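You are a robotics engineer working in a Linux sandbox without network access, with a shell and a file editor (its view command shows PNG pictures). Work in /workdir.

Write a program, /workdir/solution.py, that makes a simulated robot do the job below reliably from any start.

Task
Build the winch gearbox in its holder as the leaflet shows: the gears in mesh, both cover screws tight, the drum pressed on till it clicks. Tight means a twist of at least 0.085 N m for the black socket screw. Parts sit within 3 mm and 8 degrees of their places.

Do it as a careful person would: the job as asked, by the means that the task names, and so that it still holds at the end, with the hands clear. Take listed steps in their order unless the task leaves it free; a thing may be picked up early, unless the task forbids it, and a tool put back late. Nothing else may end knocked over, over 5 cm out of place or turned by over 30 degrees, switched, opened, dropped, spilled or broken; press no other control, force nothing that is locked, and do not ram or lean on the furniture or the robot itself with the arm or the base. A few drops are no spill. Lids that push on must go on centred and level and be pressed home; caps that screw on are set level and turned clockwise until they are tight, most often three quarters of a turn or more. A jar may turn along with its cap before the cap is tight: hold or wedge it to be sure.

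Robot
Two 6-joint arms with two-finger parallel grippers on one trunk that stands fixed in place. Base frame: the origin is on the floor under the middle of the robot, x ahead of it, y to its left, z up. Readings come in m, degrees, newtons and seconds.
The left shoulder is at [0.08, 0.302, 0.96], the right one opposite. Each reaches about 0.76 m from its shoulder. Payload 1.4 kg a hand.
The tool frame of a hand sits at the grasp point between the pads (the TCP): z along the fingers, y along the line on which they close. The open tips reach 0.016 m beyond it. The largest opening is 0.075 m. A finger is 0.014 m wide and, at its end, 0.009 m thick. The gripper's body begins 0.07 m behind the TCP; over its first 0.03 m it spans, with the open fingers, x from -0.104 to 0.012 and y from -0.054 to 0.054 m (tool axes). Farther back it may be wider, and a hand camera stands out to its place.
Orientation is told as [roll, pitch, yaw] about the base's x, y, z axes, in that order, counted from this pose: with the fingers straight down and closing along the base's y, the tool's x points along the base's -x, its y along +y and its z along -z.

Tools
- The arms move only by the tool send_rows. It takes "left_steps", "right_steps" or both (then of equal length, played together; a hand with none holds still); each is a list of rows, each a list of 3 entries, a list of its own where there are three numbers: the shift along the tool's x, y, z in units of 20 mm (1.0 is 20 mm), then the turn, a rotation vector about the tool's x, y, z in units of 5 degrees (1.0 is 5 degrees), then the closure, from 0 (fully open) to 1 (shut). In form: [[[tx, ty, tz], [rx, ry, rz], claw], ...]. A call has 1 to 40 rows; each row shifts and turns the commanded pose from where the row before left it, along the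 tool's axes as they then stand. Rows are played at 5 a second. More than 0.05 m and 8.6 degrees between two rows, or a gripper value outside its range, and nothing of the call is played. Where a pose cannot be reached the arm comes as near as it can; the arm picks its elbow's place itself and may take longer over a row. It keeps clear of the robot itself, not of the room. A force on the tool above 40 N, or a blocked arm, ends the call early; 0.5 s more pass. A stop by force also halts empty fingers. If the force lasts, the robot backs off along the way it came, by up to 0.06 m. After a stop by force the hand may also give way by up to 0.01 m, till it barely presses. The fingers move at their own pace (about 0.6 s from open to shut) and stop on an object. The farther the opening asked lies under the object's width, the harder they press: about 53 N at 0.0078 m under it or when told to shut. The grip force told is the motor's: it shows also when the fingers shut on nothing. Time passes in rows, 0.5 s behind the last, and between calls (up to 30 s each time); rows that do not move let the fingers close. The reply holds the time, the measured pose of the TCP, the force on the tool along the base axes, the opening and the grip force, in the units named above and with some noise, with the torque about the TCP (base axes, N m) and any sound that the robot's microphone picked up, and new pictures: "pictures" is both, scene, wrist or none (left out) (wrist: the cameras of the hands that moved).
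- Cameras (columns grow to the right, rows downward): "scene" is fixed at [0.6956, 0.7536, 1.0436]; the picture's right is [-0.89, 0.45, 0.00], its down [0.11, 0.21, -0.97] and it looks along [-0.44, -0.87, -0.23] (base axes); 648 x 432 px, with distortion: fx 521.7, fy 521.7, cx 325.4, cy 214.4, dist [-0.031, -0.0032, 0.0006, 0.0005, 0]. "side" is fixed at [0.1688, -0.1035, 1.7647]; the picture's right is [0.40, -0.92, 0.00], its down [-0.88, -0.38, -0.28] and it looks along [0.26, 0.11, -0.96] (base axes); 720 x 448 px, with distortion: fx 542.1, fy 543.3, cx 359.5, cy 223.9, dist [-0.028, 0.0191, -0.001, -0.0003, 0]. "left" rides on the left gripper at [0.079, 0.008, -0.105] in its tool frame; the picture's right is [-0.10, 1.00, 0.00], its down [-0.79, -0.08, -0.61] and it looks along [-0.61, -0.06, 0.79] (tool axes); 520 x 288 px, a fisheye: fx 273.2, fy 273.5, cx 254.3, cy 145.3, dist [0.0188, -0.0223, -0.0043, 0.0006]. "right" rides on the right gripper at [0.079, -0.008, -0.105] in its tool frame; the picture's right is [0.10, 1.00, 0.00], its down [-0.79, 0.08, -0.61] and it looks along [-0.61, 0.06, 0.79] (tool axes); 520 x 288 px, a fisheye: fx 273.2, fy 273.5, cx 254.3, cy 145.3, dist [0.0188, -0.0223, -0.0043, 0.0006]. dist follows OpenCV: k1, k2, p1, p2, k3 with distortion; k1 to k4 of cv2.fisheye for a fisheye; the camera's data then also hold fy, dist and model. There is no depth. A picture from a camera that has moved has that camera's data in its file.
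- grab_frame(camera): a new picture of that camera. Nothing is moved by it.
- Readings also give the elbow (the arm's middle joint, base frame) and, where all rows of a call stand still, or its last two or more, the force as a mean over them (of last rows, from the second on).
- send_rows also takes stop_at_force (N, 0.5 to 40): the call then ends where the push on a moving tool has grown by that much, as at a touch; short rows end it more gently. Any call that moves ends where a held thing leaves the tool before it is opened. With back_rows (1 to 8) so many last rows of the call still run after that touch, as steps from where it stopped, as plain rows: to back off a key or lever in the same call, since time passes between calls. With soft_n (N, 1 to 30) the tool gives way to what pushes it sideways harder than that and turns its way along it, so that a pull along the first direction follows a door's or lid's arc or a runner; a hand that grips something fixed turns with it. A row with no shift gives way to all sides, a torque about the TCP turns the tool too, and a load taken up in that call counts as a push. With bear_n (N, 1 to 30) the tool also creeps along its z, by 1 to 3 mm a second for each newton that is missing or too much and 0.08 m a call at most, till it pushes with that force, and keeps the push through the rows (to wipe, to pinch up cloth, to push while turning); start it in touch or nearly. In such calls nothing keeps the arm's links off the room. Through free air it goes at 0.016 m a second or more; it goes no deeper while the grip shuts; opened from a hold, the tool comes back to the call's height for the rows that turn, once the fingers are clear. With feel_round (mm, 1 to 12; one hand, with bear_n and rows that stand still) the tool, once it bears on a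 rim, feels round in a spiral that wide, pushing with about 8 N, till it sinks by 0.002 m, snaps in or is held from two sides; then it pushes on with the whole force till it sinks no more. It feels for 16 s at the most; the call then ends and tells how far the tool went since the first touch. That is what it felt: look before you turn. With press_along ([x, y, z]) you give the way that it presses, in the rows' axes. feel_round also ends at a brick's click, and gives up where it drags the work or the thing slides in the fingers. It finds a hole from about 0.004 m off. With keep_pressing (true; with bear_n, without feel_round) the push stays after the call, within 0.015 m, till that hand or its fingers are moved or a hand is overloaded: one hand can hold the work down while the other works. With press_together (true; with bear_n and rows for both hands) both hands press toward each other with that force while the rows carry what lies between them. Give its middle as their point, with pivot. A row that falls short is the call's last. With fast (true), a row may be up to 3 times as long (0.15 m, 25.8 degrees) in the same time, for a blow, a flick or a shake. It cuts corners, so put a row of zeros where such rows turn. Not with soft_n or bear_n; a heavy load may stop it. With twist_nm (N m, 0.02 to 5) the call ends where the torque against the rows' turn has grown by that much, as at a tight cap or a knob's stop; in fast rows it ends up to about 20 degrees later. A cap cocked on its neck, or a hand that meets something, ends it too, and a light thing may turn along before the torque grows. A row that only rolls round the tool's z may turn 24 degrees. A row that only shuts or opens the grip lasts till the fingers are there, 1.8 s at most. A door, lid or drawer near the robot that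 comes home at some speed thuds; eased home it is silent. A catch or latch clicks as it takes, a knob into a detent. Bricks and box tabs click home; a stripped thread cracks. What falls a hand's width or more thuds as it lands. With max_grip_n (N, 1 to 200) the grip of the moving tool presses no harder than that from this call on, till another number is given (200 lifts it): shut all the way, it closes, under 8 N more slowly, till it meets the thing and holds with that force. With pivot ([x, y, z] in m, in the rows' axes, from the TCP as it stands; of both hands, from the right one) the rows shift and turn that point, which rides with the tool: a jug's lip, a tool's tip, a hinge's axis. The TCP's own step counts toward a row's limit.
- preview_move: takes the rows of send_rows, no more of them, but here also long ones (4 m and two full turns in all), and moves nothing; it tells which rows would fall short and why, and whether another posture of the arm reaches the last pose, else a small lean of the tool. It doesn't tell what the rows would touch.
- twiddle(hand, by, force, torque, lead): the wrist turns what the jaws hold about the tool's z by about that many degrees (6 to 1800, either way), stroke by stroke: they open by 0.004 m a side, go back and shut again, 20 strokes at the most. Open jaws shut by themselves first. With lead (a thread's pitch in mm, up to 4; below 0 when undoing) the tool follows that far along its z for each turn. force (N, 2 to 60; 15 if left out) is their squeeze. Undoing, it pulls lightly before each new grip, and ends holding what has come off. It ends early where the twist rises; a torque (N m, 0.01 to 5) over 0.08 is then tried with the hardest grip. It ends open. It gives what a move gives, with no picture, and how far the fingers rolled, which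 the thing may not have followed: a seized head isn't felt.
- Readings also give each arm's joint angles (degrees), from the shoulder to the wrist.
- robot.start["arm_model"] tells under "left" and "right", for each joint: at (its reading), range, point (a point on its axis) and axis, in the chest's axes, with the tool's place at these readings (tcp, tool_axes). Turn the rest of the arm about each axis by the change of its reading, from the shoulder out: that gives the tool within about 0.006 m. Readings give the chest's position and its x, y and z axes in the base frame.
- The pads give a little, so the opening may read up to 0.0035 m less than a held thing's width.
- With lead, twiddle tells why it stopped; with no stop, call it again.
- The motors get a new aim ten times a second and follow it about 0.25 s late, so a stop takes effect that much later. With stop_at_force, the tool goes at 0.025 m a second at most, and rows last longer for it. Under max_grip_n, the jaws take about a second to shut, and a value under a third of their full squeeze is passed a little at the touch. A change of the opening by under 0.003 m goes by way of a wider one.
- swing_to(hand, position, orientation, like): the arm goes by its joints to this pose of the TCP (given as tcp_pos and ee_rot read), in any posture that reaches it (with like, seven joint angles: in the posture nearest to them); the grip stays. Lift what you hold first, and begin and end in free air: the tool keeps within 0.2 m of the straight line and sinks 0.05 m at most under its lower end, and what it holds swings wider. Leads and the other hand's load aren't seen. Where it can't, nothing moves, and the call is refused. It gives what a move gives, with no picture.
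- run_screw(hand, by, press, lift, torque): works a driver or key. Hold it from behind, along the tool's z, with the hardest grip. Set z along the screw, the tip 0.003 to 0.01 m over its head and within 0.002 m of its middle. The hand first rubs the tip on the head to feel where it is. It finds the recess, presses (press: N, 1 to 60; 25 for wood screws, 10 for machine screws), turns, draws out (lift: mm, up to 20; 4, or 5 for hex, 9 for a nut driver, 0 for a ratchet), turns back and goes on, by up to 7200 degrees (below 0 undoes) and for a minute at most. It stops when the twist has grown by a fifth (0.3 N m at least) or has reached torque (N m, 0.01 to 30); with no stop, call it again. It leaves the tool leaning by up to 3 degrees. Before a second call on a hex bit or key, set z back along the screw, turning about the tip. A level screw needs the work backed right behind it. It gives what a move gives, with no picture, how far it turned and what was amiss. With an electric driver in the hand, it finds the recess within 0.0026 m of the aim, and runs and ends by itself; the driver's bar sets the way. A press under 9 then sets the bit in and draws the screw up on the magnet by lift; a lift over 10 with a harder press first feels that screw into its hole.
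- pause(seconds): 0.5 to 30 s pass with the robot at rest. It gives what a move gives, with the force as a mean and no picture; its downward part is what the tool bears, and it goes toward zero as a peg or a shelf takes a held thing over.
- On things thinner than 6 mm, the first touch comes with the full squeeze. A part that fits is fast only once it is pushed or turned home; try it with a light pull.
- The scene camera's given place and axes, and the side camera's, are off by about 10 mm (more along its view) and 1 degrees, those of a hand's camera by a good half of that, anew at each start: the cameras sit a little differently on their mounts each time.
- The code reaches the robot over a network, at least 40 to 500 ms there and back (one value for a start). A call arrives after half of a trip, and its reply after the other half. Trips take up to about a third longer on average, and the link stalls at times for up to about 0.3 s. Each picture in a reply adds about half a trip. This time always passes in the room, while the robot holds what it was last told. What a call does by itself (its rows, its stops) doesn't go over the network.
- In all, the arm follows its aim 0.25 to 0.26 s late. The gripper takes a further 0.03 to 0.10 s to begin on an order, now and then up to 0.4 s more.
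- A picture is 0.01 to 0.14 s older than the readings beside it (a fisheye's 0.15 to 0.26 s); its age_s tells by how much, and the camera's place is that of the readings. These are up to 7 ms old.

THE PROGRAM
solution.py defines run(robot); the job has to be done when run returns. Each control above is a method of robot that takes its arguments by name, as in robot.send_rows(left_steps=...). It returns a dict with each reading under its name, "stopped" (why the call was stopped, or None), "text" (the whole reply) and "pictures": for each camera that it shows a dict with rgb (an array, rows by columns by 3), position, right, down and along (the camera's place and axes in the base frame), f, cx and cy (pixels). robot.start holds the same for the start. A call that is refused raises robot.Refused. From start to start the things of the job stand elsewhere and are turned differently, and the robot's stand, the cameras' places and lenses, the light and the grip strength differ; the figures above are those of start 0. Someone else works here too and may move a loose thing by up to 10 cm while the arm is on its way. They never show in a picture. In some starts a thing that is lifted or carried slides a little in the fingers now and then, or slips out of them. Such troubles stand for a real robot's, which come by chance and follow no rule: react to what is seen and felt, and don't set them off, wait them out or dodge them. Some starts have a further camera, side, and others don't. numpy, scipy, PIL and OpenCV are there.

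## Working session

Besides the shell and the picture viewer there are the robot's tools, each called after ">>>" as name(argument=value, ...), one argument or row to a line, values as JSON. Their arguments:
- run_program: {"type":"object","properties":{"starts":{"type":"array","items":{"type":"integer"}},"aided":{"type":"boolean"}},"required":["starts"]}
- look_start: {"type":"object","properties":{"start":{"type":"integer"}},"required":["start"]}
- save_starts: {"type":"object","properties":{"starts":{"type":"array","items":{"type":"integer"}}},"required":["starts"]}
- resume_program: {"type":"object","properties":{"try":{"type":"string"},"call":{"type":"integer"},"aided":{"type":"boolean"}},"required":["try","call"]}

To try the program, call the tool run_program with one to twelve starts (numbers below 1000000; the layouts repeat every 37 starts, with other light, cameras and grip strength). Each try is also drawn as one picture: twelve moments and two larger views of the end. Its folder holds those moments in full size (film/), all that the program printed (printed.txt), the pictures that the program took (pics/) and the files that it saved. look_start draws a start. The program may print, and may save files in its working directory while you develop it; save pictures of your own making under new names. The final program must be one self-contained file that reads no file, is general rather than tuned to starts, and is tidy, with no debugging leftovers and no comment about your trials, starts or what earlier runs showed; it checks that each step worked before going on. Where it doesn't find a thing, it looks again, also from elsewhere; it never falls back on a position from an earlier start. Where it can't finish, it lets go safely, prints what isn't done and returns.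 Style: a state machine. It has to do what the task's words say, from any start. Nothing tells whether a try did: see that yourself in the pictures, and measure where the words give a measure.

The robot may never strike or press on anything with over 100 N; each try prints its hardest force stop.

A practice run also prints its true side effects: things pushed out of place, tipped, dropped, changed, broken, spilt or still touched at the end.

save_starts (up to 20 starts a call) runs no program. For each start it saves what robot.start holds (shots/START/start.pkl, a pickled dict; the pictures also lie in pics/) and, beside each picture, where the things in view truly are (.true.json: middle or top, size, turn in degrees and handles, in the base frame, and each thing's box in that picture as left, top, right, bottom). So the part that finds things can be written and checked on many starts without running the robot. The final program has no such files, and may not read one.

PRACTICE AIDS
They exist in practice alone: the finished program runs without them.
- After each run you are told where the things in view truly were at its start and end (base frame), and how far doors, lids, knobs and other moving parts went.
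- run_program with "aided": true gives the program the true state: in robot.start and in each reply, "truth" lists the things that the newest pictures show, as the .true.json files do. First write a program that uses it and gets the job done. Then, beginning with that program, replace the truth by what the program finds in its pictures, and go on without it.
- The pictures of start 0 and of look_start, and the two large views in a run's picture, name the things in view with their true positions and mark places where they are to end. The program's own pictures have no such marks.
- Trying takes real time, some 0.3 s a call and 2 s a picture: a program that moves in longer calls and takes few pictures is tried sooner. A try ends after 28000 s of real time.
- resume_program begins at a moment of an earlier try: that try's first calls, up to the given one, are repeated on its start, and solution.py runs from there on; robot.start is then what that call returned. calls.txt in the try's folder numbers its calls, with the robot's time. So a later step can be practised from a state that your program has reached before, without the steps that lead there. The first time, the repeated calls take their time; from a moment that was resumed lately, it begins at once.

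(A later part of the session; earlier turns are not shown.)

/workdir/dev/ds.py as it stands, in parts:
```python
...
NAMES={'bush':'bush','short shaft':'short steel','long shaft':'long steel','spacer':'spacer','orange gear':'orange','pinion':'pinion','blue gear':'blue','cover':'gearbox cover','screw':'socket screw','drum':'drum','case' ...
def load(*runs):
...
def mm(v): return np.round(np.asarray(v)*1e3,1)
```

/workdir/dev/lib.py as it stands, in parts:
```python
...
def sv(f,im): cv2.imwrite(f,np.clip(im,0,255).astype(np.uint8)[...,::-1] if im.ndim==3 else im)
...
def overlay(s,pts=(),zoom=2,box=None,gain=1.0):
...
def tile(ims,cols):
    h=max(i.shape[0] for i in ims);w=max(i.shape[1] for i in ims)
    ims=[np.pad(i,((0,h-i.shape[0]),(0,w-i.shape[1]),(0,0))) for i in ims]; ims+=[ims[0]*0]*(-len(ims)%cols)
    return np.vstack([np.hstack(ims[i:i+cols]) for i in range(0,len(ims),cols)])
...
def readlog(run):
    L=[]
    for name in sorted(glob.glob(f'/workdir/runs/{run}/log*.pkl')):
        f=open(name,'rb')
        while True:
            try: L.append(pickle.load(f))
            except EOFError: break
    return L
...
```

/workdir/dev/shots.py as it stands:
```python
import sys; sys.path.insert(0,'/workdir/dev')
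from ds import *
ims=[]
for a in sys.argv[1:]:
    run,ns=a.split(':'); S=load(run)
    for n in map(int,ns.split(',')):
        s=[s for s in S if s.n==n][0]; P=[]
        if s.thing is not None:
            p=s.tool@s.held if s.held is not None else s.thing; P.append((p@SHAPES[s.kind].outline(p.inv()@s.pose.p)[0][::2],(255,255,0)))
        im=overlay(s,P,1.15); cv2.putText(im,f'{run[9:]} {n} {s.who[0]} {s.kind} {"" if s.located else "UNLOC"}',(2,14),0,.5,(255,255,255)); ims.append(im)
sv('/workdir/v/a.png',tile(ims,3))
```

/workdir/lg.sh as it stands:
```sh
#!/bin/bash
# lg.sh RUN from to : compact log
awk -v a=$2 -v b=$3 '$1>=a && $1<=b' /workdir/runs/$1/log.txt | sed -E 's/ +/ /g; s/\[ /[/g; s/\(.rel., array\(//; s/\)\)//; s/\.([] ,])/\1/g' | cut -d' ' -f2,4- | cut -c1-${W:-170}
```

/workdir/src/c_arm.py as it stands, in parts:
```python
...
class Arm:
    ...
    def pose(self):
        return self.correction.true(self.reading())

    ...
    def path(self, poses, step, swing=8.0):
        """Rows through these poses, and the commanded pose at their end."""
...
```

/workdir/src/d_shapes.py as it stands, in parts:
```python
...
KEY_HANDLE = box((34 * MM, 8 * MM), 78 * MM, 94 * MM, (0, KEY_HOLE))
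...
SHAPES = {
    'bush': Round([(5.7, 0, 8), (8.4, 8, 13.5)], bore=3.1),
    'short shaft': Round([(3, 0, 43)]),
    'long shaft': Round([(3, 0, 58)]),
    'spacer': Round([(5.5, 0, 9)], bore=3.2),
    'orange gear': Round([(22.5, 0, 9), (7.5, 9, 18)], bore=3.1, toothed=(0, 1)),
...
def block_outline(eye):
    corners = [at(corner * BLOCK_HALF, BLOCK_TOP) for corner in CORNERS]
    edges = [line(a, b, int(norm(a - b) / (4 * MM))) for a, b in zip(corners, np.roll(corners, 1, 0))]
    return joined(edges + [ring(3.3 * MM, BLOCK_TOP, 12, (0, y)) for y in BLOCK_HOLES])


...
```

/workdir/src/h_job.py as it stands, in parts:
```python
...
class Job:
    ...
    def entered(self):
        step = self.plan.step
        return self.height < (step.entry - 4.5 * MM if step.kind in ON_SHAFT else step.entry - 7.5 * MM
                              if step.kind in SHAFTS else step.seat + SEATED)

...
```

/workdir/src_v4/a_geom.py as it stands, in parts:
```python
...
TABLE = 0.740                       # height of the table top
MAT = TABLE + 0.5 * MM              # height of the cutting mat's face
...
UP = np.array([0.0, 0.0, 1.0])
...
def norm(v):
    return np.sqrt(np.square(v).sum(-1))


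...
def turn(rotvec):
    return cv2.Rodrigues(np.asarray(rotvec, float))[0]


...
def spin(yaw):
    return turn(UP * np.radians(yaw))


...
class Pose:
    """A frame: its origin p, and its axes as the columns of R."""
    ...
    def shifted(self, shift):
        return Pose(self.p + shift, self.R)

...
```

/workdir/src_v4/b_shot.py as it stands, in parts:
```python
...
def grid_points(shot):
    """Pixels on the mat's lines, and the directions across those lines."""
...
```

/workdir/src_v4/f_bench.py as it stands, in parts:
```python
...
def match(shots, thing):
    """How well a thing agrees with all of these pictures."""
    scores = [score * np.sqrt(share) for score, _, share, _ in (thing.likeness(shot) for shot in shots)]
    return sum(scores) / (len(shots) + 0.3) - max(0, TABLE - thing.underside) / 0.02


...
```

```bash
cd /workdir && cat > /tmp/q2.py <<'E'
import sys; sys.path.insert(0,'/workdir/dev')
from ds import *
S=load('034_start83'); log=readlog('034_start83')
ims=[]
blk=Pose([.4764,.0187,TABLE],spin(2))
for n in (59,61,64):
    s=[s for s in S if s.n==n][0]
    if n==64: s.pose=s.pose.shifted([-.02,0,0])
    g=np.array([[x,y,MAT] for x in np.arange(.3,.64,.02) for y in np.arange(-.2,.1,.02)])
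    hb=np.concatenate([np.linspace(a,b,12) for a in KEY_HANDLE for b in KEY_HANDLE if (abs(a-b)>1e-6).sum()==1])
    ims.append(overlay(s,[(blk@block_outline(UP)[0],(255,0,255)),(g,(255,255,0)),(blk@hb,(0,255,255))],1.7))
    uv,_=grid_points(s); print(n,len(uv))
sv('/workdir/v/a.png',tile(ims,2))
E
python3 /tmp/q2.py
```

```text
59 1820
61 1760
64 2230
```

View /workdir/v/a.png

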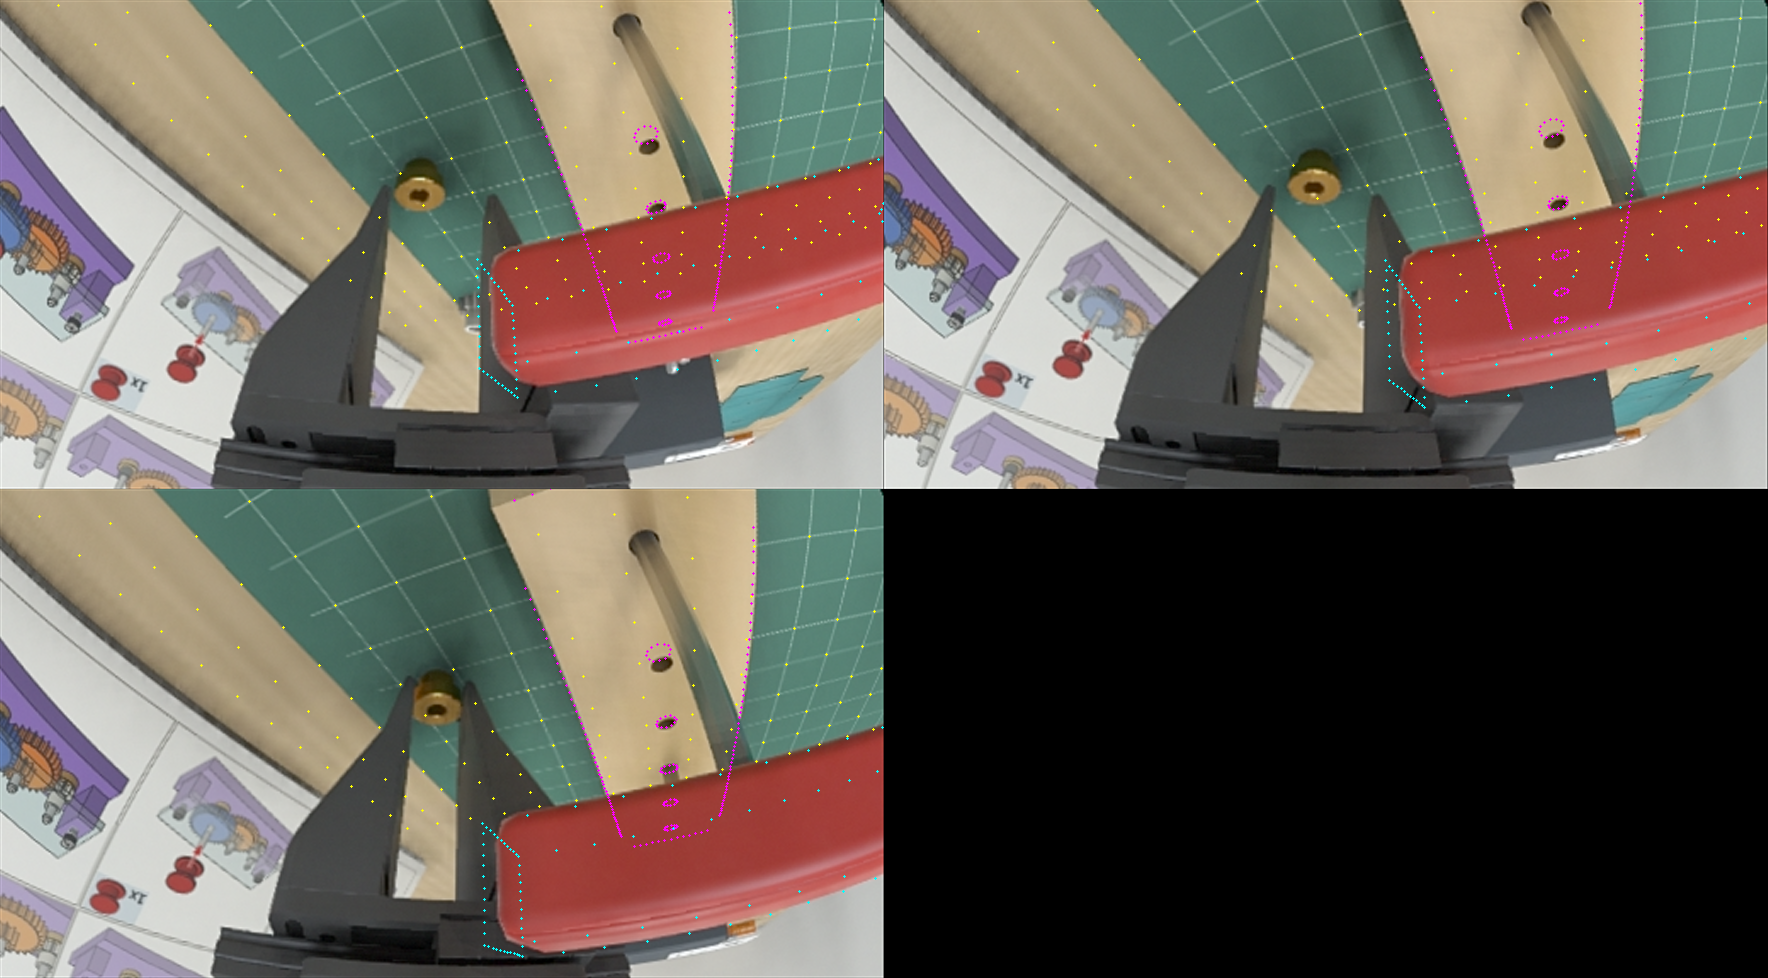

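```bash
cd /workdir && cat > /tmp/q3.py <<'E'
import sys; sys.path.insert(0,'/workdir/dev')
from ds import *
log=readlog('034_start83')
M=log[0][2]['arm_model']['right']
J=M['joints'] if 'joints' in M else M
def fk(q):
    P=Pose(M['tcp'],np.array(M['tool_axes']).T)
    js=[j for j in J]
    for j,a in list(zip(js,q))[::-1]:
        R=turn(np.array(j['axis'])*np.radians(a-j['at'])); p=np.array(j['point']); P=Pose(p-R@p,R)@P
    return P
for n in (22,24,26,28,57,58,59,60,61,62,63,64,65,66):
    o=log[n][2]; q=o['right_joint angles']
    if len(J)==6: q=q[:2]+q[3:]
    print(n,o['chest position'],mm(fk(q).p+[0,0,.96]-o['right_tcp_pos']),o['right_elbow'],q, o['text'].split('\n')[-1][:100])
E
python3 /tmp/q3.py
```

```text
Traceback (most recent call last):
  File "/tmp/q3.py", line 15, in <module>
    print(n,o['chest position'],mm(fk(q).p+[0,0,.96]-o['right_tcp_pos']),o['right_elbow'],q, o['text'].split('\n')[-1][:100])
                                   ~~^^^
  File "/tmp/q3.py", line 10, in fk
    R=turn(np.array(j['axis'])*np.radians(a-j['at'])); p=np.array(j['point']); P=Pose(p-R@p,R)@P
                    ~^^^^^^^^
TypeError: string indices must be integers, not 'str'
```

```bash
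cd /workdir && sed -i 's/^J=M.*/print(M); J=[dict(at=a,point=p,axis=x) for a,p,x in zip(M["at"],M["point"],M["axis"])] if "at" in M else M["joints"]/' /tmp/q3.py && python3 /tmp/q3.py 2>&1 | cut -c1-900
```

```text
{'at': [13.87, 10.29, 0.0, 97.02, 72.38, 89.66, 13.66], 'range': [[-148.0, 173.0], [-88.0, 118.0], [0.0, 0.0], [2.0, 175.0], [-88.0, 88.0], [2.0, 178.0], [-118.0, 118.0]], 'point': [[0.06, -0.3, -0.0409], [0.0794, -0.2952, 0.0], [0.0794, -0.2952, 0.0], [0.1252, -0.2839, 0.2598], [0.3696, -0.2235, 0.2442], [0.4083, -0.214, 0.1704], [0.3701, -0.2232, 0.1349]], 'axis': [[0.0, 0.0, 1.0], [-0.2398, 0.9708, 0.0], [0.0, 0.0, 0.0], [-0.2398, 0.9708, 0.0], [-0.2398, 0.9708, 0.0], [-0.9708, -0.2398, -0.0055], [0.0039, 0.007, -1.0]], 'slides': [False, False, False, False, False, False, False], 'tcp': [0.3266, -0.2224, 0.0037], 'tool_axes': [[-1.0, -0.0038, -0.0039], [-0.0038, 1.0, 0.007], [0.0039, 0.007, -1.0]]}
22 [0.0001, 0.0003, 0.96] [-0.1 -0.5  0.1] [0.121, -0.2579, 1.2202] [33.4, 12.1, 0.0, 118.1, 63.1, 84.4, 22.6] chest axes: [[1.0, 0.0, 0.0], [0.0, 1.0, 0.0], [0.0, 0.0, 1.0]]
24 [0.0001, 0.0003, 0.96] [-0.1 -0.   0.1] [0.1994, -0.2351, 1.1875] [24.9, 29.8, 0.0, 93.6, 65.7, 87.9, 9.7] chest axes: [[1.0, 0.0, 0.0], [0.0, 1.0, 0.0], [0.0, 0.0, 1.0]]
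26 [0.0001, 0.0003, 0.96] [-0.4  0.   0.1] [0.1927, -0.2706, 1.1967] [13.0, 26.7, 0.0, 92.5, 44.9, 89.5, -2.0] chest axes: [[1.0, 0.0, 0.0], [0.0, 1.0, 0.0], [0.0, 0.0, 1.0]]
28 [0.0001, 0.0003, 0.96] [ 0.   0.3 -0.1] [0.2374, -0.326, 1.1714] [-8.3, 36.5, 0.0, 77.5, 60.1, 91.3, 16.3] chest axes: [[1.0, 0.0, 0.0], [0.0, 1.0, 0.0], [0.0, 0.0, 1.0]]
57 [0.0001, 0.0003, 0.96] [0.2 0.  0.2] [0.068, -0.3051, 1.2237] [-30.6, -2.3, 0.0, 113.4, 66.5, 90.1, -31.9] chest axes: [[1.0, 0.0, 0.0], [0.0, 1.0, 0.0], [0.0, 0.0, 1.0]]
58 [0.0001, 0.0003, 0.96] [ 0.  -0.1 -0.1] [0.2969, -0.1676, 1.03] [29.4, 73.6, 0.0, 33.0, 53.5, 79.7, -30.7] chest axes: [[1.0, 0.0, 0.0], [0.0, 1.0, 0.0], [0.0, 0.0, 1.0]]
59 [0.0001, 0.0003, 0.96] [-0.1  0.1  0.1] [0.2969, -0.1676, 1.03] [29.4, 73.6, 0.0, 33.1, 53.5, 79.7, -30.7] chest axes: [[1.0, 0.0, 0.0], [0.0, 1.0, 0.0], [0.0, 0.0, 1.0]]
60 [0.0001, 0.0003, 0.96] [-0.1 -0.  -0.4] [0.3003, -0.166, 1.0227] [29.2, 76.3, 0.0, 28.4, 54.3, 79.6, -30.5] chest axes: [[1.0, 0.0, 0.0], [0.0, 1.0, 0.0], [0.0, 0.0, 1.0]]
61 [0.0001, 0.0003, 0.96] [-0.1 -0.  -0.4] [0.3003, -0.166, 1.0227] [29.2, 76.3, 0.0, 28.4, 54.3, 79.6, -30.5] chest axes: [[1.0, 0.0, 0.0], [0.0, 1.0, 0.0], [0.0, 0.0, 1.0]]
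62 [0.0001, 0.0003, 0.96] [-0.4  0.2 -0.4] [0.305, -0.1672, 1.0057] [28.9, 79.9, 0.0, 22.8, 57.0, 79.2, -30.5] chest axes: [[1.0, 0.0, 0.0], [0.0, 1.0, 0.0], [0.0, 0.0, 1.0]]
63 [0.0001, 0.0003, 0.96] [-0.4  0.2 -0.4] [0.305, -0.1672, 1.0057] [28.9, 80.0, 0.0, 22.6, 57.1, 79.2, -30.5] chest axes: [[1.0, 0.0, 0.0], [0.0, 1.0, 0.0], [0.0, 0.0, 1.0]]
64 [0.0001, 0.0003, 0.96] [-0.3  0.2 -0.4] [0.305, -0.1672, 1.0057] [28.9, 80.0, 0.0, 22.6, 57.1, 79.2, -30.5] chest axes: [[1.0, 0.0, 0.0], [0.0, 1.0, 0.0], [0.0, 0.0, 1.0]]
65 [0.0001, 0.0003, 0.96] [0.2 0.1 0.1] [0.1556, -0.2391, 1.207] [32.5, 20.7, 0.0, 123.3, 28.2, 70.8, -76.3] chest axes: [[1.0, 0.0, 0.0], [0.0, 1.0, 0.0], [0.0, 0.0, 1.0]]
66 [0.0001, 0.0003, 0.96] [0.3 0.1 0.1] [0.1556, -0.2391, 1.207] [32.5, 20.7, 0.0, 123.3, 28.2, 70.8, -76.3] chest axes: [[1.0, 0.0, 0.0], [0.0, 1.0, 0.0], [0.0, 0.0, 1.0]]
```

```bash
cd /workdir && cat > /tmp/q4.py <<'E'
import sys,re; sys.path.insert(0,'/workdir/dev')
from ds import *
rows=[]
for run in sys.argv[1:]:
    log=readlog(run)
    for l in open(f'/workdir/runs/{run}/log.txt'):
        m=re.match(r'\s*(\d+)\s+\S+\s+look (\w+) \[(.*?)\]',l)
        if m:
            n=int(m[1]); d=np.array(m[3].split(),float); k=log[n][1]; o=log[n][2]; h='left' if 'left_steps' in k else 'right'
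            q=o[h+'_joint angles']; rows.append((run,n,m[2],h,d,q,'UNLOC' in l))
for r in rows:
    if r[5][3]<40 or (norm(r[4])>3.5 and r[2] not in ('views_from',)) or r[6]: print(r[0][4:],r[1],r[2],r[3],r[4],r[5][1],r[5][3],r[5][4],'UNLOC'*r[6])
print(len(rows))
E
python3 /tmp/q4.py 034_start78 034_start79 034_start83 034_start85
```

```text
start78 71 approach left [ 3.  -1.3  1.6] 59.7 61.1 32.2 
start78 262 approach right [-0.2  0.1  0.3] 71.8 38.9 57.0 
start78 264 grip right [-0.3  1.2  0.1] 72.7 39.8 55.3 
start78 267 close_on right [-0.2  0.2 -0.3] 73.8 39.6 54.3 
start78 299 carry right [-0.5 -1.4 -2.5] 70.5 28.7 81.8 
start78 301 thread right [-0.1  0.2  0.3] 70.3 30.6 79.0 
start78 303 thread right [ 0.1 -0.  -0. ] 70.3 30.9 79.1 
start78 307 inspect right [ 0.1  0.4 -0.1] 71.4 23.6 85.1 
start79 124 views_from left [-3.7  0.8  0.3] 71.5 28.6 82.5 
start79 127 views_from left [-3.9 -0.2  0.5] 71.4 29.7 81.7 
start79 149 approach left [-1.3 -0.  -0.5] 65.3 38.9 78.6 
start79 151 grip left [0.1 0.1 0.6] 66.9 38.5 77.5 
start79 232 approach right [3.4 0.6 2.3] 62.3 59.9 15.1 
start83 59 approach right [-4.5 -2.9 -3.1] 73.6 33.1 53.5 
start83 61 grip right [-2.9  0.4  0.4] 76.3 28.4 54.3 
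start83 64 close_on right [13.4 -2.4 -1.1] 80.0 22.6 57.1 
start83 262 approach right [-2.5 -2.3 -2. ] 65.5 37.4 74.4 
start83 264 grip right [-0.3  0.1  0.1] 67.1 36.9 73.0 
start83 267 close_on right [-0.3  1.1  1.2] 66.5 38.8 70.8 
415
```

```bash
cd /workdir && cat > dev/tr.py <<'E'
# true state of the parts over the case at each picture, when it changed
import sys; sys.path.insert(0,'/workdir/dev')
from ds import *
log=readlog(sys.argv[1]); last={}; case=None
for n,(name,k,o) in enumerate(log):
    T=o.get('truth') or []
    c=[t for t in T if 'gearbox case' in t['name']]
    if c: case=np.array(c[0]['centre'])
    if case is None: continue
    out=[]
    for t in T:
        kind=[a for a,b in NAMES.items() if b in t['name']]
        if not kind or kind[0]=='case': continue
        d=mm(np.array(t['centre'])-case); d[2]=round((t['centre'][2]-TABLE-SHAPES[kind[0]].height/2)*1e3,1)
        if abs(d[0])>45 or abs(d[1])>75: continue
        key=(kind[0],min((38,8,-22,58,-58),key=lambda y:abs(y-d[1])) if kind[0] in('bush','short shaft','screw') else 0)
        v=np.r_[d,t['tilt']]
        if key not in last or abs(v-last[key]).max()>1.6: out.append(f"{kind[0]} {d[0]:.0f},{d[1]:.0f},{d[2]:.0f} t{t['tilt']}"); last[key]=v
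    if out and int(sys.argv[2])<=n<=int(sys.argv[3]): print(n,' | '.join(out))
E
python3 dev/tr.py 034_start83 232 400; W=150 ./lg.sh 034_start83 235 360 | grep -v "likeness\|see_case\|travel\|descend\|look \(app\|grip\|close\|insp\|carry\)\|== \(app\|grip\|carry\|choose\)"
```

```text
234 short shaft 1,39,36 t0
236 short shaft 0,38,24 t0
238 short shaft 0,38,8 t0
250 short shaft -1,10,34 t1
252 short shaft 0,10,24 t0
256 short shaft 1,8,10 t0
257 short shaft 0,9,8 t0
268 long shaft 2,-23,39 t0
270 long shaft 1,-22,27 t0
272 long shaft 1,-21,8 t0
284 spacer -1,-22,82 t1
286 spacer 0,-21,70 t1
288 long shaft 1,-21,8 t2 | spacer 1,-21,22 t0
289 long shaft 0,-22,8 t0
300 orange gear 1,8,76 t1
302 orange gear 0,7,53 t1
304 bush 0,8,9 t3 | short shaft 1,7,8 t5 | long shaft 0,-23,8 t3 | orange gear 1,4,51 t1
305 bush 0,8,8 t0 | short shaft 1,8,8 t3 | long shaft 0,-21,8 t0 | orange gear 1,8,55 t0
307 bush 0,8,9 t9 | short shaft 0,6,8 t10 | long shaft 0,-23,8 t2 | orange gear 0,4,50 t1
308 bush 0,8,8 t0 | short shaft 0,8,8 t3 | long shaft 0,-21,8 t0 | orange gear 0,10,55 t1
310 bush 0,8,9 t9 | short shaft 1,6,8 t9 | orange gear 1,6,51 t1
311 bush 0,8,8 t0 | short shaft 0,8,8 t0 | orange gear 0,9,55 t1
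313 orange gear -1,9,22 t0
336 pinion 2,38,65 t1
338 pinion 0,38,56 t1
340 orange gear 0,9,22 t3 | pinion 0,38,30 t1
342 short shaft -1,38,8 t2 | orange gear -1,8,22 t0
343 pinion -1,38,22 t0
344 short shaft -1,38,8 t0 | bush -1,38,8 t0
355 blue gear -1,-22,94 t0
357 blue gear 0,-22,70 t0
359 long shaft 0,-22,8 t2 | blue gear -1,-22,30 t0
370 cover 0,1,81 t0
372 cover 0,1,70 t0
374 long shaft 0,-24,8 t4 | spacer 0,-23,22 t2 | blue gear 0,-23,32 t2 | cover 1,-1,60 t13
375 spacer 1,-22,22 t0 | blue gear 1,-23,30 t0 | cover 3,0,60 t13
376 long shaft 1,-23,8 t2 | cover -2,0,62 t13
377 short shaft 0,8,8 t2 | bush 0,-22,9 t4 | long shaft 2,-22,8 t5 | spacer 2,-22,22 t4 | orange gear 0,8,22 t2 | blue gear 2,-22,32 t4 | cover 3,3,61 t12
378 bush 0,8,9 t5 | short shaft 2,9,8 t7 | bush 0,-21,10 t12 | long shaft 6,-20,7 t15 | spacer 3,-21,24 t12 | orange gear 2,9,23 t9 | blue gear 6,-20,32 t12 | cover 11,7,59 t13
379 bush 0,9,10 t9 | short shaft 3,10,8 t13 | bush 1,-21,10 t16 | short shaft 1,39,8 t4 | bush 0,38,9 t4 | long shaft 7,-19,7 t20 | spacer 4,-20,24 t16 | orange gear 4,10,24 t14 | pinion 1,40,22 t4 | blue gear 7,-19,32 t15 | cover 14,9,58 t12
380 short shaft 0,39,8 t2 | bush 0,38,8 t0 | long shaft 6,-20,7 t18 | spacer 4,-20,24 t14 | orange gear 3,10,23 t11 | pinion 0,39,22 t0 | cover 6,3,61 t14
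381 bush 0,9,10 t12 | short shaft 4,9,8 t15 | bush 1,-22,11 t19 | short shaft 2,42,8 t19 | bush 0,39,10 t15 | long shaft 8,-20,7 t22 | spacer 5,-21,24 t19 | orange gear 5,9,24 t16 | pinion 3,43,24 t17 | blue gear 9,-20,32 t19 | cover 12,13,57 t11
382 bush 1,9,10 t15 | short shaft 5,9,10 t19 | bush 1,-22,12 t24 | short shaft 3,42,6 t24 | bush 0,39,11 t20 | long shaft 9,-20,6 t27 | spacer 6,-21,24 t23 | orange gear 6,9,25 t20 | pinion 5,43,24 t23 | blue gear 10,-20,32 t24 | cover 15,16,55 t11
383 bush 1,8,12 t22 | short shaft 6,9,8 t26 | bush 3,-22,14 t39 | short shaft 6,41,6 t33 | bush 1,39,13 t32 | long shaft 14,-22,4 t40 | spacer 10,-22,24 t39 | orange gear 9,9,26 t27 | pinion 9,43,24 t32 | blue gear 16,-22,32 t35 | cover 19,21,50 t9
384 bush 1,9,12 t24 | cover 19,23,49 t8
385 cover 5,10,53 t11
386 short shaft 6,9,6 t28 | bush 3,-21,14 t43 | short shaft 6,41,6 t36 | bush 2,39,13 t35 | long shaft 15,-22,4 t43 | spacer 11,-22,24 t42 | pinion 10,43,24 t35 | blue gear 18,-22,32 t37 | cover 5,11,50 t8
391 orange gear 10,9,26 t29
394 bush 1,8,12 t27 | short shaft 6,8,6 t30 | bush 4,-22,14 t47 | long shaft 16,-23,4 t47 | spacer 12,-22,24 t47 | orange gear 11,8,27 t32 | blue gear 19,-23,30 t42 | cover 5,12,51 t14
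395 bush -1,8,8 t0 | short shaft 0,7,8 t2 | bush 10,-31,17 t90 | short shaft 5,41,6 t33 | bush 1,39,13 t31 | long shaft 30,-31,-5 t91 | spacer 23,-31,20 t91 | orange gear 0,7,22 t0 | pinion 8,43,24 t32 | blue gear 34,-31,20 t82 | cover 38,15,38 t66
396 long shaft 32,-32,-5 t91 | spacer 25,-32,18 t91 | blue gear 37,-33,20 t90
235 == thread short shaft
236 hover move 8 [-0 , -0 , 24.4] F [0 -0 2] w 4.50 
237 look thread [0.5 -0.4 0.1] [0.4 -0.4 24.4]
238 thread sink touch 16 [-0.1, -0.1, 7.9] F [0 -1 3] w 4.50 STOP 
238 == seat short shaft
239 let_go set_opening 2 [-0.2, 1 , 7.4] F [-1 -1 1] w 12.60 
239 == inspect short shaft
240 rise shift 8 [319.2 -64.6 825 ] F [-0 -0 -2] w 12.60 
241 inspect [320.2 -60.9 747.8] d [0.1 -0.3 0 0.1 0.1 0.3] share 0.61 ([0.33, -0.062, 0.769], 0, -64.0)
241 plan short shaft [474.1 102.8 748 ] left (12, 0, 0) 20.00 goal [320.2 -91.2 747.5] 0 step 9.61 tilt 0
244 see_block True [474.2 103.6 748 ] [0.1 0.8 0 ] ([0.484, 0.102, 0.769], 0, -88.0)
246 see_block True [474.2 103.6 748 ] [0 0 0] ([0.484, 0.102, 0.769], 0, -88.0)
248 close_on set_opening 2 [476 103 794.5] F [-5 2 0] w 4.60 
251 == thread short shaft
252 hover move 8 [-0.3, 1.3, 24 ] F [1 -3 0] w 4.60 
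253 look thread [0.3 0.2 0.5] [-0.1 1.7 24.3]
254 hover move 9 [-0.6, 0.5, 25.5] F [-2 1 1] w 4.60 
255 look thread [0.2 0.2 -0 ] [-0.4 0.7 25.5]
256 thread sink touch 17 [-0.3, 0.1, 9.3] F [-4 3 1] w 4.60 STOP 
256 == seat short shaft
257 let_go set_opening 2 [-1.2, 1.5, 7.2] F [2 -3 0] w 12.40 
257 == inspect short shaft
258 rise shift 8 [321.9 -90.4 822.5] F [3 -2 -1] w 12.40 
259 inspect [320.4 -91.4 747 ] d [-0.2 -0.3 -0 0.3 0 -0.5] share 0.71 ([0.33, -0.091, 0.769], 0, -100.0)
259 plan long shaft [476.1 35.6 748 ] right (156, 0, 0) 20.00 goal [320.2 -121.4 747.5] 36 step 8.85 tilt 0
262 see_block True [476 35.7 748 ] [-0.1 0.1 0 ] ([0.486, 0.035, 0.777], 0, -89.0)
264 see_block True [476 35.3 748 ] [-0 -0.4 0 ] ([0.486, 0.035, 0.777], 0, -89.0)
266 close_on set_opening 2 [476.4 37.3 812.6] F [-5 -5 0] w 4.20 
269 == thread long shaft
270 hover move 8 [1.4, 0.3, 26.9] F [0 -0 1] w 4.20 
271 look thread [0 -0.4 0 ] [1.3 -0.2 26.9]
272 thread sink touch 17 [1.6, -0.9, 7.8] F [3 2 3] w 4.20 STOP 
272 == seat long shaft
273 let_go set_opening 2 [0.6, -0.3, 7.2] F [-0 0 0] w 13.10 
273 == inspect long shaft
274 rise shift 8 [322.3 -120.9 840 ] F [2 1 -2] w 13.10 
275 inspect [320.3 -121.2 747.2] d [-0.1 0.2 0 0.1 0.1 -0.3] share 0.70 ([0.331, -0.121, 0.777], 0, 154.0)
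275 plan spacer [306.1 20.7 740 ] left (-48, 20, 0) 25.00 goal [320.2 -121.4 761.5] -84 step 8.46 tilt 20
278 see_thing [305.9 21.2 740 ] d [0 0 0 -0.2 0.5 -0 ] share 0.66 ([0.316, 0.021, 0.744], 0, -10.0)
280 see_thing [306 21.2 740 ] d [0 0 0 0.1 -0 -0 ] share 0.50 ([0.316, 0.021, 0.744], 0, -10.0)
282 close_on set_opening 2 [304.6 23.3 759.3] F [-0 1 2] w 9.40 
285 == thread spacer
286 hover move 9 [0.2, 0.8, 69.7] F [-2 0 2] w 9.30 
287 look thread [-0 -0.3 -0 ] [0.1 0.4 69.6]
288 thread sink touch 37 [0.2, -0.1, 22 ] F [-1 1 2] w 9.30 STOP 
288 == seat spacer
289 let_go set_opening 2 [0.1, -0.8, 21.9] F [-1 2 1] w 18.10 
289 == inspect spacer
290 rise shift 8 [318.7 -117.9 807.4] F [-0 0 -2] w 18.10 
291 inspect [320.5 -121.5 761.5] d [-0 0 -0 0.2 0 -0 ] share 0.52 ([0.331, -0.121, 0.766], 0, -46.0)
291 plan orange gear [397.3 -317.8 740 ] right (0, 0, 0) 32.00 goal [320.3 -91.9 761.5] 96 step 9.06 tilt 0
294 see_thing [397.7 -318.5 740 ] d [0 0 0 0.4 -0.7 0 ] share 0.67 ([0.408, -0.319, 0.749], 0, -40.0)
296 see_thing [397.5 -318.7 740 ] d [0 0 0 -0.2 -0.1 0 ] share 0.83 ([0.408, -0.319, 0.749], 0, -40.0)
298 close_on set_opening 2 [397.6 -318.4 765.8] F [0 0 2] w 15.80 
299 close_on [397.5 -317.5 740 ] d [0 -0 -0 0.1 -0 0 ] share 0.75 ([0.408, -0.317, 0.749], 0, -39.0)
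301 == thread orange gear
302 hover move 12 [0.4, -0.6, 53.2] F [-0 -0 2] w 15.80 
303 look thread [0.1 -0.4 0.2] [0.4 -1.1 53.4]
304 thread sink touch 26 [1.3, -4.4, 51 ] F [0 -1 2] w 15.80 STOP 
305 hover move 9 [1.1, -0.2, 55.2] F [1 -1 1] w 15.80 
306 look thread [-0.1 0 -0.3] [0.6 -0.2 54.9]
307 thread sink touch 27 [0.5, -3.9, 49.9] F [0 -0 3] w 15.80 STOP 
308 hover move 9 [0 , 1.8, 54.7] F [-1 -1 1] w 15.80 
309 look thread [0 -0 0.2] [-0 1.7 54.8]
310 thread sink touch 27 [0.8, -1.7, 50.7] F [1 0 3] w 15.80 STOP 
311 hover move 9 [0 , 1.5, 55 ] F [0 -1 1] w 15.80 
312 look thread [0.3 -0 -0.1] [0.2 1.5 54.8]
313 thread sink touch 27 [-0.2, 1.1, 22.4] F [-2 -1 2] w 15.80 STOP 
313 == seat orange gear
314 let_go set_opening 2 [-1 , 1.1, 21.3] F [1 1 0] w 24.40 
314 == inspect orange gear
315 rise shift 8 [319 -90.7 816.4] F [0 -0 -2] w 24.40 
316 inspect [319.9 -91.8 762.3] d [-0.4 -0.2 -0 -0.2 0.3 0.8] share 0.49 ([0.329, -0.091, 0.771], 0, 57.0)
316 plan pinion [570.2 81.1 740 ] left (-24, 25, 0) 25.00 goal [393 75 740] -39 ASIDE 4.50 tilt 25
319 see_thing [568.5 81.9 740 ] d [0 0 0 -1.6 0.8 -0 ] share 0.61 ([0.579, 0.082, 0.749], 0, 145.0)
321 see_thing [568.5 82.3 740 ] d [0 0 0 -0.1 0.4 -0 ] share 0.47 ([0.579, 0.082, 0.749], 0, 145.0)
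323 close_on set_opening 2 [565.1 83.7 767.4] F [2 -1 2] w 9.30 
324 close_on [568.5 82.1 740 ] d [0 0 -0 -0.1 0 -0 ] share 0.52 ([0.579, 0.082, 0.749], 0, 145.0)
325 == set_down pinion
326 set_down sink touch 15 [393.6 75.8 739.8] F [0 -0 2] w 9.20 STOP 
327 let_go set_opening 2 [392.6 76.1 739.4] F [0 -0 0] w 18.10 
327 plan pinion [393.6 75.8 740 ] right (-24, 0, 0) 25.00 goal [320 -61.6 761.5] 84 step 8.75 tilt 0
330 see_thing [394.4 75.3 740 ] d [0 0 0 0.8 -0.5 0 ] share 0.62 ([0.404, 0.075, 0.749], 0, 129.0)
332 see_thing [394.3 75.4 740 ] d [0 0 0 -0.1 0.1 -0 ] share 0.71 ([0.404, 0.075, 0.749], 0, 129.0)
334 close_on set_opening 2 [394.2 75.3 765.5] F [-2 -2 1] w 9.20 
335 close_on [394.8 74.7 740 ] d [-0 0 0 0.8 -0.3 0 ] share 0.63 ([0.404, 0.074, 0.75], 1, 128.0)
337 == thread pinion
338 hover move 8 [-0 , -0.8, 56 ] F [1 0 1] w 9.10 
339 look thread [-0.1 0.2 -0.4] [-0.2 -0.6 55.6]
340 thread sink touch 27 [0.6, -0.8, 29 ] F [-0 -0 2] w 9.10 STOP 
341 thread sink touch 10 [0.9, -1 , 28.9] F [3 4 3] w 9.10 STOP 
341 == seat pinion
342 hop move 4 [-0.7, -0.4, 31 ] F [2 3 -0] w 9.10 
343 seat sink touch 11 [-0.5, -0.3, 21.3] F [-0 0 6] w 9.10 
344 let_go set_opening 2 [-1.2, -0 , 20.6] F [-1 -1 5] w 18.20 
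344 == inspect pinion
345 rise shift 8 [320 -62.5 811.1] F [1 0 -1] w 18.20 
346 inspect [319.7 -61.6 761.6] d [-0.1 -0.2 -0 -0.4 -0.1 0.1] share 0.43 ([0.329, -0.062, 0.771], 0, -102.0)
346 plan blue gear [226.9 -184.5 740 ] right (72, 0, 0) 62.00 goal [320 -121.7 770.5] 72 step 9.96 tilt 0
349 see_thing [226.8 -184.8 740 ] d [0 0 0 -0.1 -0.3 0 ] share 0.83 ([0.237, -0.185, 0.744], 0, -118.0)
351 see_thing [226.9 -184.8 740 ] d [0 0 0 0.1 0 0 ] share 0.83 ([0.237, -0.185, 0.744], 0, -118.0)
353 close_on set_opening 2 [227.9 -183.2 758.2] F [-1 -0 2] w 46.20 
354 close_on [227.1 -185 740 ] d [0 -0 0 -0.1 -0.1 0 ] share 0.88 ([0.237, -0.185, 0.745], 0, -118.0)
356 == thread blue gear
357 hover move 13 [-0 , 0.3, 70.2] F [-1 -1 2] w 46.20 
358 look thread [0.2 -0.3 -0 ] [0.2 -0 70.2]
359 thread sink touch 31 [0.4, -1.5, 30.9] F [2 2 2] w 46.20 STOP 
359 == seat blue gear
360 let_go set_opening 2 [0.6, -1.6, 30.4] F [-2 -1 1] w 55.10 
360 == inspect blue gear
```

```bash
cd /workdir
python3 dev/tr.py 034_start79 165 176; sed -n 1,215p src/d_shapes.py; python3 dev/shots.py 034_start83:371,373,301,303,285,287
```

```text
170 spacer 2,-21,82 t1
172 spacer 0,-20,70 t0
174 bush 1,-22,10 t15 | long shaft 5,-26,7 t17 | spacer 11,-31,62 t4
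175 bush 9,-30,18 t98 | long shaft 16,-39,-6 t101 | spacer 22,-39,26 t6
# --------------------------------------------------------------------------
# The shapes of the parts, and fitting them to pictures
# --------------------------------------------------------------------------

CORNERS = np.array([[-1, -1], [-1, 1], [1, 1], [1, -1]])


def ring(radius, z, count=24, centre=(0.0, 0.0)):
    """Points and tangents on a level circle."""
    a = np.arange(count) * 2 * np.pi / count
    return (at(centre, z) + radius * np.c_[np.cos(a), np.sin(a), 0 * a], np.c_[-np.sin(a), np.cos(a), 0 * a])


def line(a, b, count=8):
    """Points and tangents on a straight edge, without its ends."""
    a, b = np.array(a, float), np.array(b, float)
    return a + (b - a) * np.linspace(0.1, 0.9, count)[:, None], np.tile(unit(b - a), (count, 1))


def box(half, low, high, centre=(0.0, 0.0)):
    """The corners of an upright box."""
    return np.array([at(centre + corner * half, z) for corner in CORNERS for z in (low, high)])


def joined(edges):
    return np.concatenate([e[0] for e in edges]), np.concatenate([e[1] for e in edges])


class Round:
    """A part that is round about its upright axis, given in millimetres from its foot.

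    steps are its cylinders (radius, bottom, top); teeth reach beyond those named in toothed.
    """

    def __init__(self, steps, bore=0.0, toothed=()):
        self.steps = np.array(steps, float) * MM
        self.bore = bore * MM
        self.outer = self.steps.copy()
        self.outer[list(toothed), 0] += 1.5 * MM
        self.smooth = np.delete(self.steps, list(toothed), 0)
        self.height = self.steps[-1, 2]
        self.radius = self.outer[:, 0].max()

    def outline(self, eye):
        """The edges seen from eye, all in the part's own frame."""
        edges = [ring(self.bore, self.height)] if self.bore else []
        for r, low, high in self.smooth:
            edges += [ring(r, z, 24 if r < 0.012 else 48) for z in (low, high)]
            for side in (-1, 1):
                a = np.arctan2(eye[1], eye[0]) + side * np.arccos(r / max(r, norm(eye[:2])))
                flank = r * np.array([np.cos(a), np.sin(a)])
                edges.append(line(at(flank, low), at(flank, high), 1 + int((high - low) / (1.2 * MM))))
        points, tangents = joined(edges)
        d = eye - points + 1e-9
        seen = np.ones(len(points), bool)
        for r, low, high in self.steps:
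            t0, t1 = np.sort([(z - points[:, 2]) / d[:, 2] for z in (low + 0.05 * MM, high - 0.05 * MM)], 0)
            t0 = np.maximum(t0, 0)
            t = np.clip(-(points * d)[:, :2].sum(1) / (norm(d[:, :2]) ** 2 + 1e-12), t0, t1)
            seen &= (t1 <= t0) | (norm((points + t[:, None] * d)[:, :2]) > r - 0.05 * MM)
        return points[seen], tangents[seen]

    def solids(self):
        """Points on each of its cylinders."""
        return [np.r_[ring(r, low)[0], ring(r, high)[0]] for r, low, high in self.outer]

    def skin(self):
        return np.concatenate(self.solids() + [np.zeros((1, 3))])


# The case, in a frame on the table under its middle; its length runs along y.
CASE_HALF = np.array([27, 66]) * MM
FLOOR, POST_TOP = 16 * MM, 42 * MM
POST_HALF, POST_SPAN = 14 * MM, np.array([51, 65]) * MM
IN, MID, OUT = 38 * MM, 8 * MM, -22 * MM
SCREW_HOLES = (58 * MM, -58 * MM)
CASE_SOLIDS = [box(CASE_HALF, 4 * MM, FLOOR)] + [
    box((POST_HALF, np.ptp(POST_SPAN) / 2), FLOOR, POST_TOP, (0, s * POST_SPAN.mean())) for s in (-1, 1)]
HOLDER = [box(np.array(half) * MM, 0, top * MM, np.array(centre) * side * MM) for side in (-1, 1)
          for half, top, centre in (((3, 72), 12, (29, 0)), ((32, 3), 12, (0, 69)), ((32, 7), 6, (0, 78)))]
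HOLDER_HALF = np.array([37, 87]) * MM

# The block with the shafts and the key, and the cover's rest, in frames of the same kind.
BLOCK_HALF, BLOCK_TOP, HOLE_FLOOR = np.array([26, 104]) * MM, 24 * MM, 8 * MM
BLOCK_HOLES, KEY_HOLE = np.array([85, 51, 17, -17, -51]) * MM, -85 * MM
BLOCK = box(BLOCK_HALF, 0, BLOCK_TOP)
KEY_STEM = box((5 * MM, 5 * MM), 0, 80 * MM, (0, KEY_HOLE))
KEY_HANDLE = box((34 * MM, 8 * MM), 78 * MM, 94 * MM, (0, KEY_HOLE))
REST_TOP = 10 * MM
REST_BARS = [box((32 * MM, 5 * MM), 0, REST_TOP, (0, y)) for y in (-43 * MM, 43 * MM)]

# The robot's own trunk, in the base frame.
TRUNK = box((0.073, 0.46), TABLE, 0.868, (0.073, 0))


class Cover:
    """The clear plate, in a frame under its middle with the case's axes."""
    height = 6 * MM
    radius = norm(CASE_HALF)

    def outline(self, eye):
        edges = [ring(3.3 * MM, self.height, 12, (0, y)) for y in (IN, MID, OUT) + SCREW_HOLES]
        for a, b in zip(CORNERS * CASE_HALF, np.roll(CORNERS, 1, 0) * CASE_HALF):
            facing = (eye[:2] - a) @ (a + b) > 0
            edges.append(line(at(a, self.height * (not facing)), at(b, self.height * (not facing)),
                              int(norm(a - b) / (2.5 * MM))))
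        return joined(edges)

    def solids(self):
        return [box(CASE_HALF, 0, self.height)]

    def skin(self):
        return np.array([at(CASE_HALF * (x, y), 0) for x in np.linspace(-1, 1, 5) for y in np.linspace(-1, 1, 11)])


SHAPES = {
    'bush': Round([(5.7, 0, 8), (8.4, 8, 13.5)], bore=3.1),
    'short shaft': Round([(3, 0, 43)]),
    'long shaft': Round([(3, 0, 58)]),
    'spacer': Round([(5.5, 0, 9)], bore=3.2),
    'orange gear': Round([(22.5, 0, 9), (7.5, 9, 18)], bore=3.1, toothed=(0, 1)),
    'pinion': Round([(7.5, 0, 9), (5.4, 9, 18)], bore=3.0, toothed=(0,)),
    'blue gear': Round([(22.5, 0, 9)], bore=3.1, toothed=(0,)),
    'cover': Cover(),
    'screw': Round([(2.8, 0, 10), (4.8, 10, 16)]),
    'drum': Round([(15, 0, 2), (8.5, 2, 20), (15, 20, 22)]),
}
SHAFTS = ('short shaft', 'long shaft')
REVERSIBLE = SHAFTS + ('spacer',)

# The angles from upright at which each part can come to rest on a level face.
LEANS = {kind: (0,) for kind in SHAPES} | {
    'bush': (0, 71, 180), 'short shaft': (90,), 'long shaft': (90,), 'spacer': (0, 90),
    'pinion': (0, 90, 180), 'screw': (0, 75, 180), 'drum': (0, 90)}


def case_outline(eye):
    w = CASE_HALF[0]
    edges = [ring(6 * MM, FLOOR, centre=(0, y)) for y in (IN, MID, OUT)]
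    edges += [ring(2.75 * MM, POST_TOP, 16, (0, y)) for y in SCREW_HOLES]
    for s in (-1, 1):
        edges.append(line([s * w, -0.05, FLOOR], [s * w, 0.05, FLOOR], 30))
        for y in POST_SPAN * s:
            edges.append(line([-POST_HALF, y, POST_TOP], [POST_HALF, y, POST_TOP], 12))
        for x in (-POST_HALF, POST_HALF):
            edges.append(line([x, s * POST_SPAN[0], POST_TOP], [x, s * POST_SPAN[1], POST_TOP]))
    return joined(edges)


def block_outline(eye):
    corners = [at(corner * BLOCK_HALF, BLOCK_TOP) for corner in CORNERS]
    edges = [line(a, b, int(norm(a - b) / (4 * MM))) for a, b in zip(corners, np.roll(corners, 1, 0))]
    return joined(edges + [ring(3.3 * MM, BLOCK_TOP, 12, (0, y)) for y in BLOCK_HOLES])


def above(shape, level):
    """The outline of a shape without what lies under a level of its own frame."""
    def outline(eye):
        points, tangents = shape.outline(eye)
        return points[points[:, 2] >= level], tangents[points[:, 2] >= level]
    return outline


def freedom(turns=(0, 0, 0), shifts=(0, 0, 0), axes=np.eye(3)):
    """Covariance of a pose that may be off by these degrees and millimetres along the axes."""
    B = np.kron(np.eye(2), axes)
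    return B @ np.diag(np.square(np.r_[np.radians(turns), np.array(shifts) * MM] + 1e-6)) @ B.T


def align(shot, outline, pose, covariance, search=0):
    """The pose that lays an outline on the picture's edges, and the share of it found there.

    With search, the best of the shifts up to that many sigmas is taken as the start.
    """
    def edges_at(pose):
        points, tangents = outline(pose.inv() @ shot.pose.p)
        points = pose @ points
        uv, normals = shot.across(points, tangents @ pose.R.T)
        seen = shot.shows(uv)
        points, uv, normals = points[seen], uv[seen], normals[seen]
        slope = np.array([((shot.project(points + d * 1e-5) - uv) * normals).sum(1) for d in np.eye(3)]).T / 1e-5
        return uv, normals, np.c_[cross(points - pose.p, slope), slope]

    prior, stiffness = pose, np.linalg.inv(covariance)
    uv, normals, J = edges_at(pose)
    if len(uv) < 12:
        return pose, 0.0
    if search:
        pose = pose.shifted(best_shift(shot, pose, outline, covariance[3:, 3:] * search ** 2))
    for reach in (3, 2, 1.5, 1.5):
        uv, normals, J = edges_at(pose)
        if len(uv) < 12:
            return pose, 0.0
        offset, contrast = shot.edges(uv, normals, reach)
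        weight = 4 * np.clip(contrast / 12, 0, 1) ** 2 / (1 + (offset * 3 / reach) ** 2) ** 2
        H = (J.T * weight) @ J + stiffness
        pose = pose.nudged(np.linalg.solve(H, J.T @ (weight * offset) - stiffness @ pose.minus(prior)))
    return pose, float(np.mean((abs(offset) < 0.7) * np.clip(contrast / 10, 0, 1)))


def best_shift(shot, pose, outline, spread):
    """The shift within the ellipsoid spread at which the outline meets the most contrast."""
    points, tangents = outline(pose.inv() @ shot.pose.p)
    points = pose @ points
    normals = shot.across(points, tangents @ pose.R.T)[1]
    sizes, axes = np.linalg.eigh(spread)
    pixel = norm(pose.p - shot.pose.p) / shot.focal[0]
    counts = np.minimum(np.ceil(np.sqrt(sizes[1:]) / pixel / 1.2), 14).astype(int)
    grid = np.stack(np.meshgrid(*(np.linspace(-1, 1, 2 * n + 1) for n in counts)), -1).reshape(-1, 2)
    grid = grid[norm(grid) <= 1]
    shifts = (grid * np.sqrt(sizes[1:])) @ axes[:, 1:].T
    uv = shot.project(points + shifts[:, None])
    contrast = norm(sample(shot.rgb, uv + normals) - sample(shot.rgb, uv - normals))
    merit = (np.sqrt(np.minimum(contrast, 60)) * shot.shows(uv)).mean(1)
    return shifts[np.argmax(merit * (1 - 0.1 * norm(grid) ** 2))]
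```

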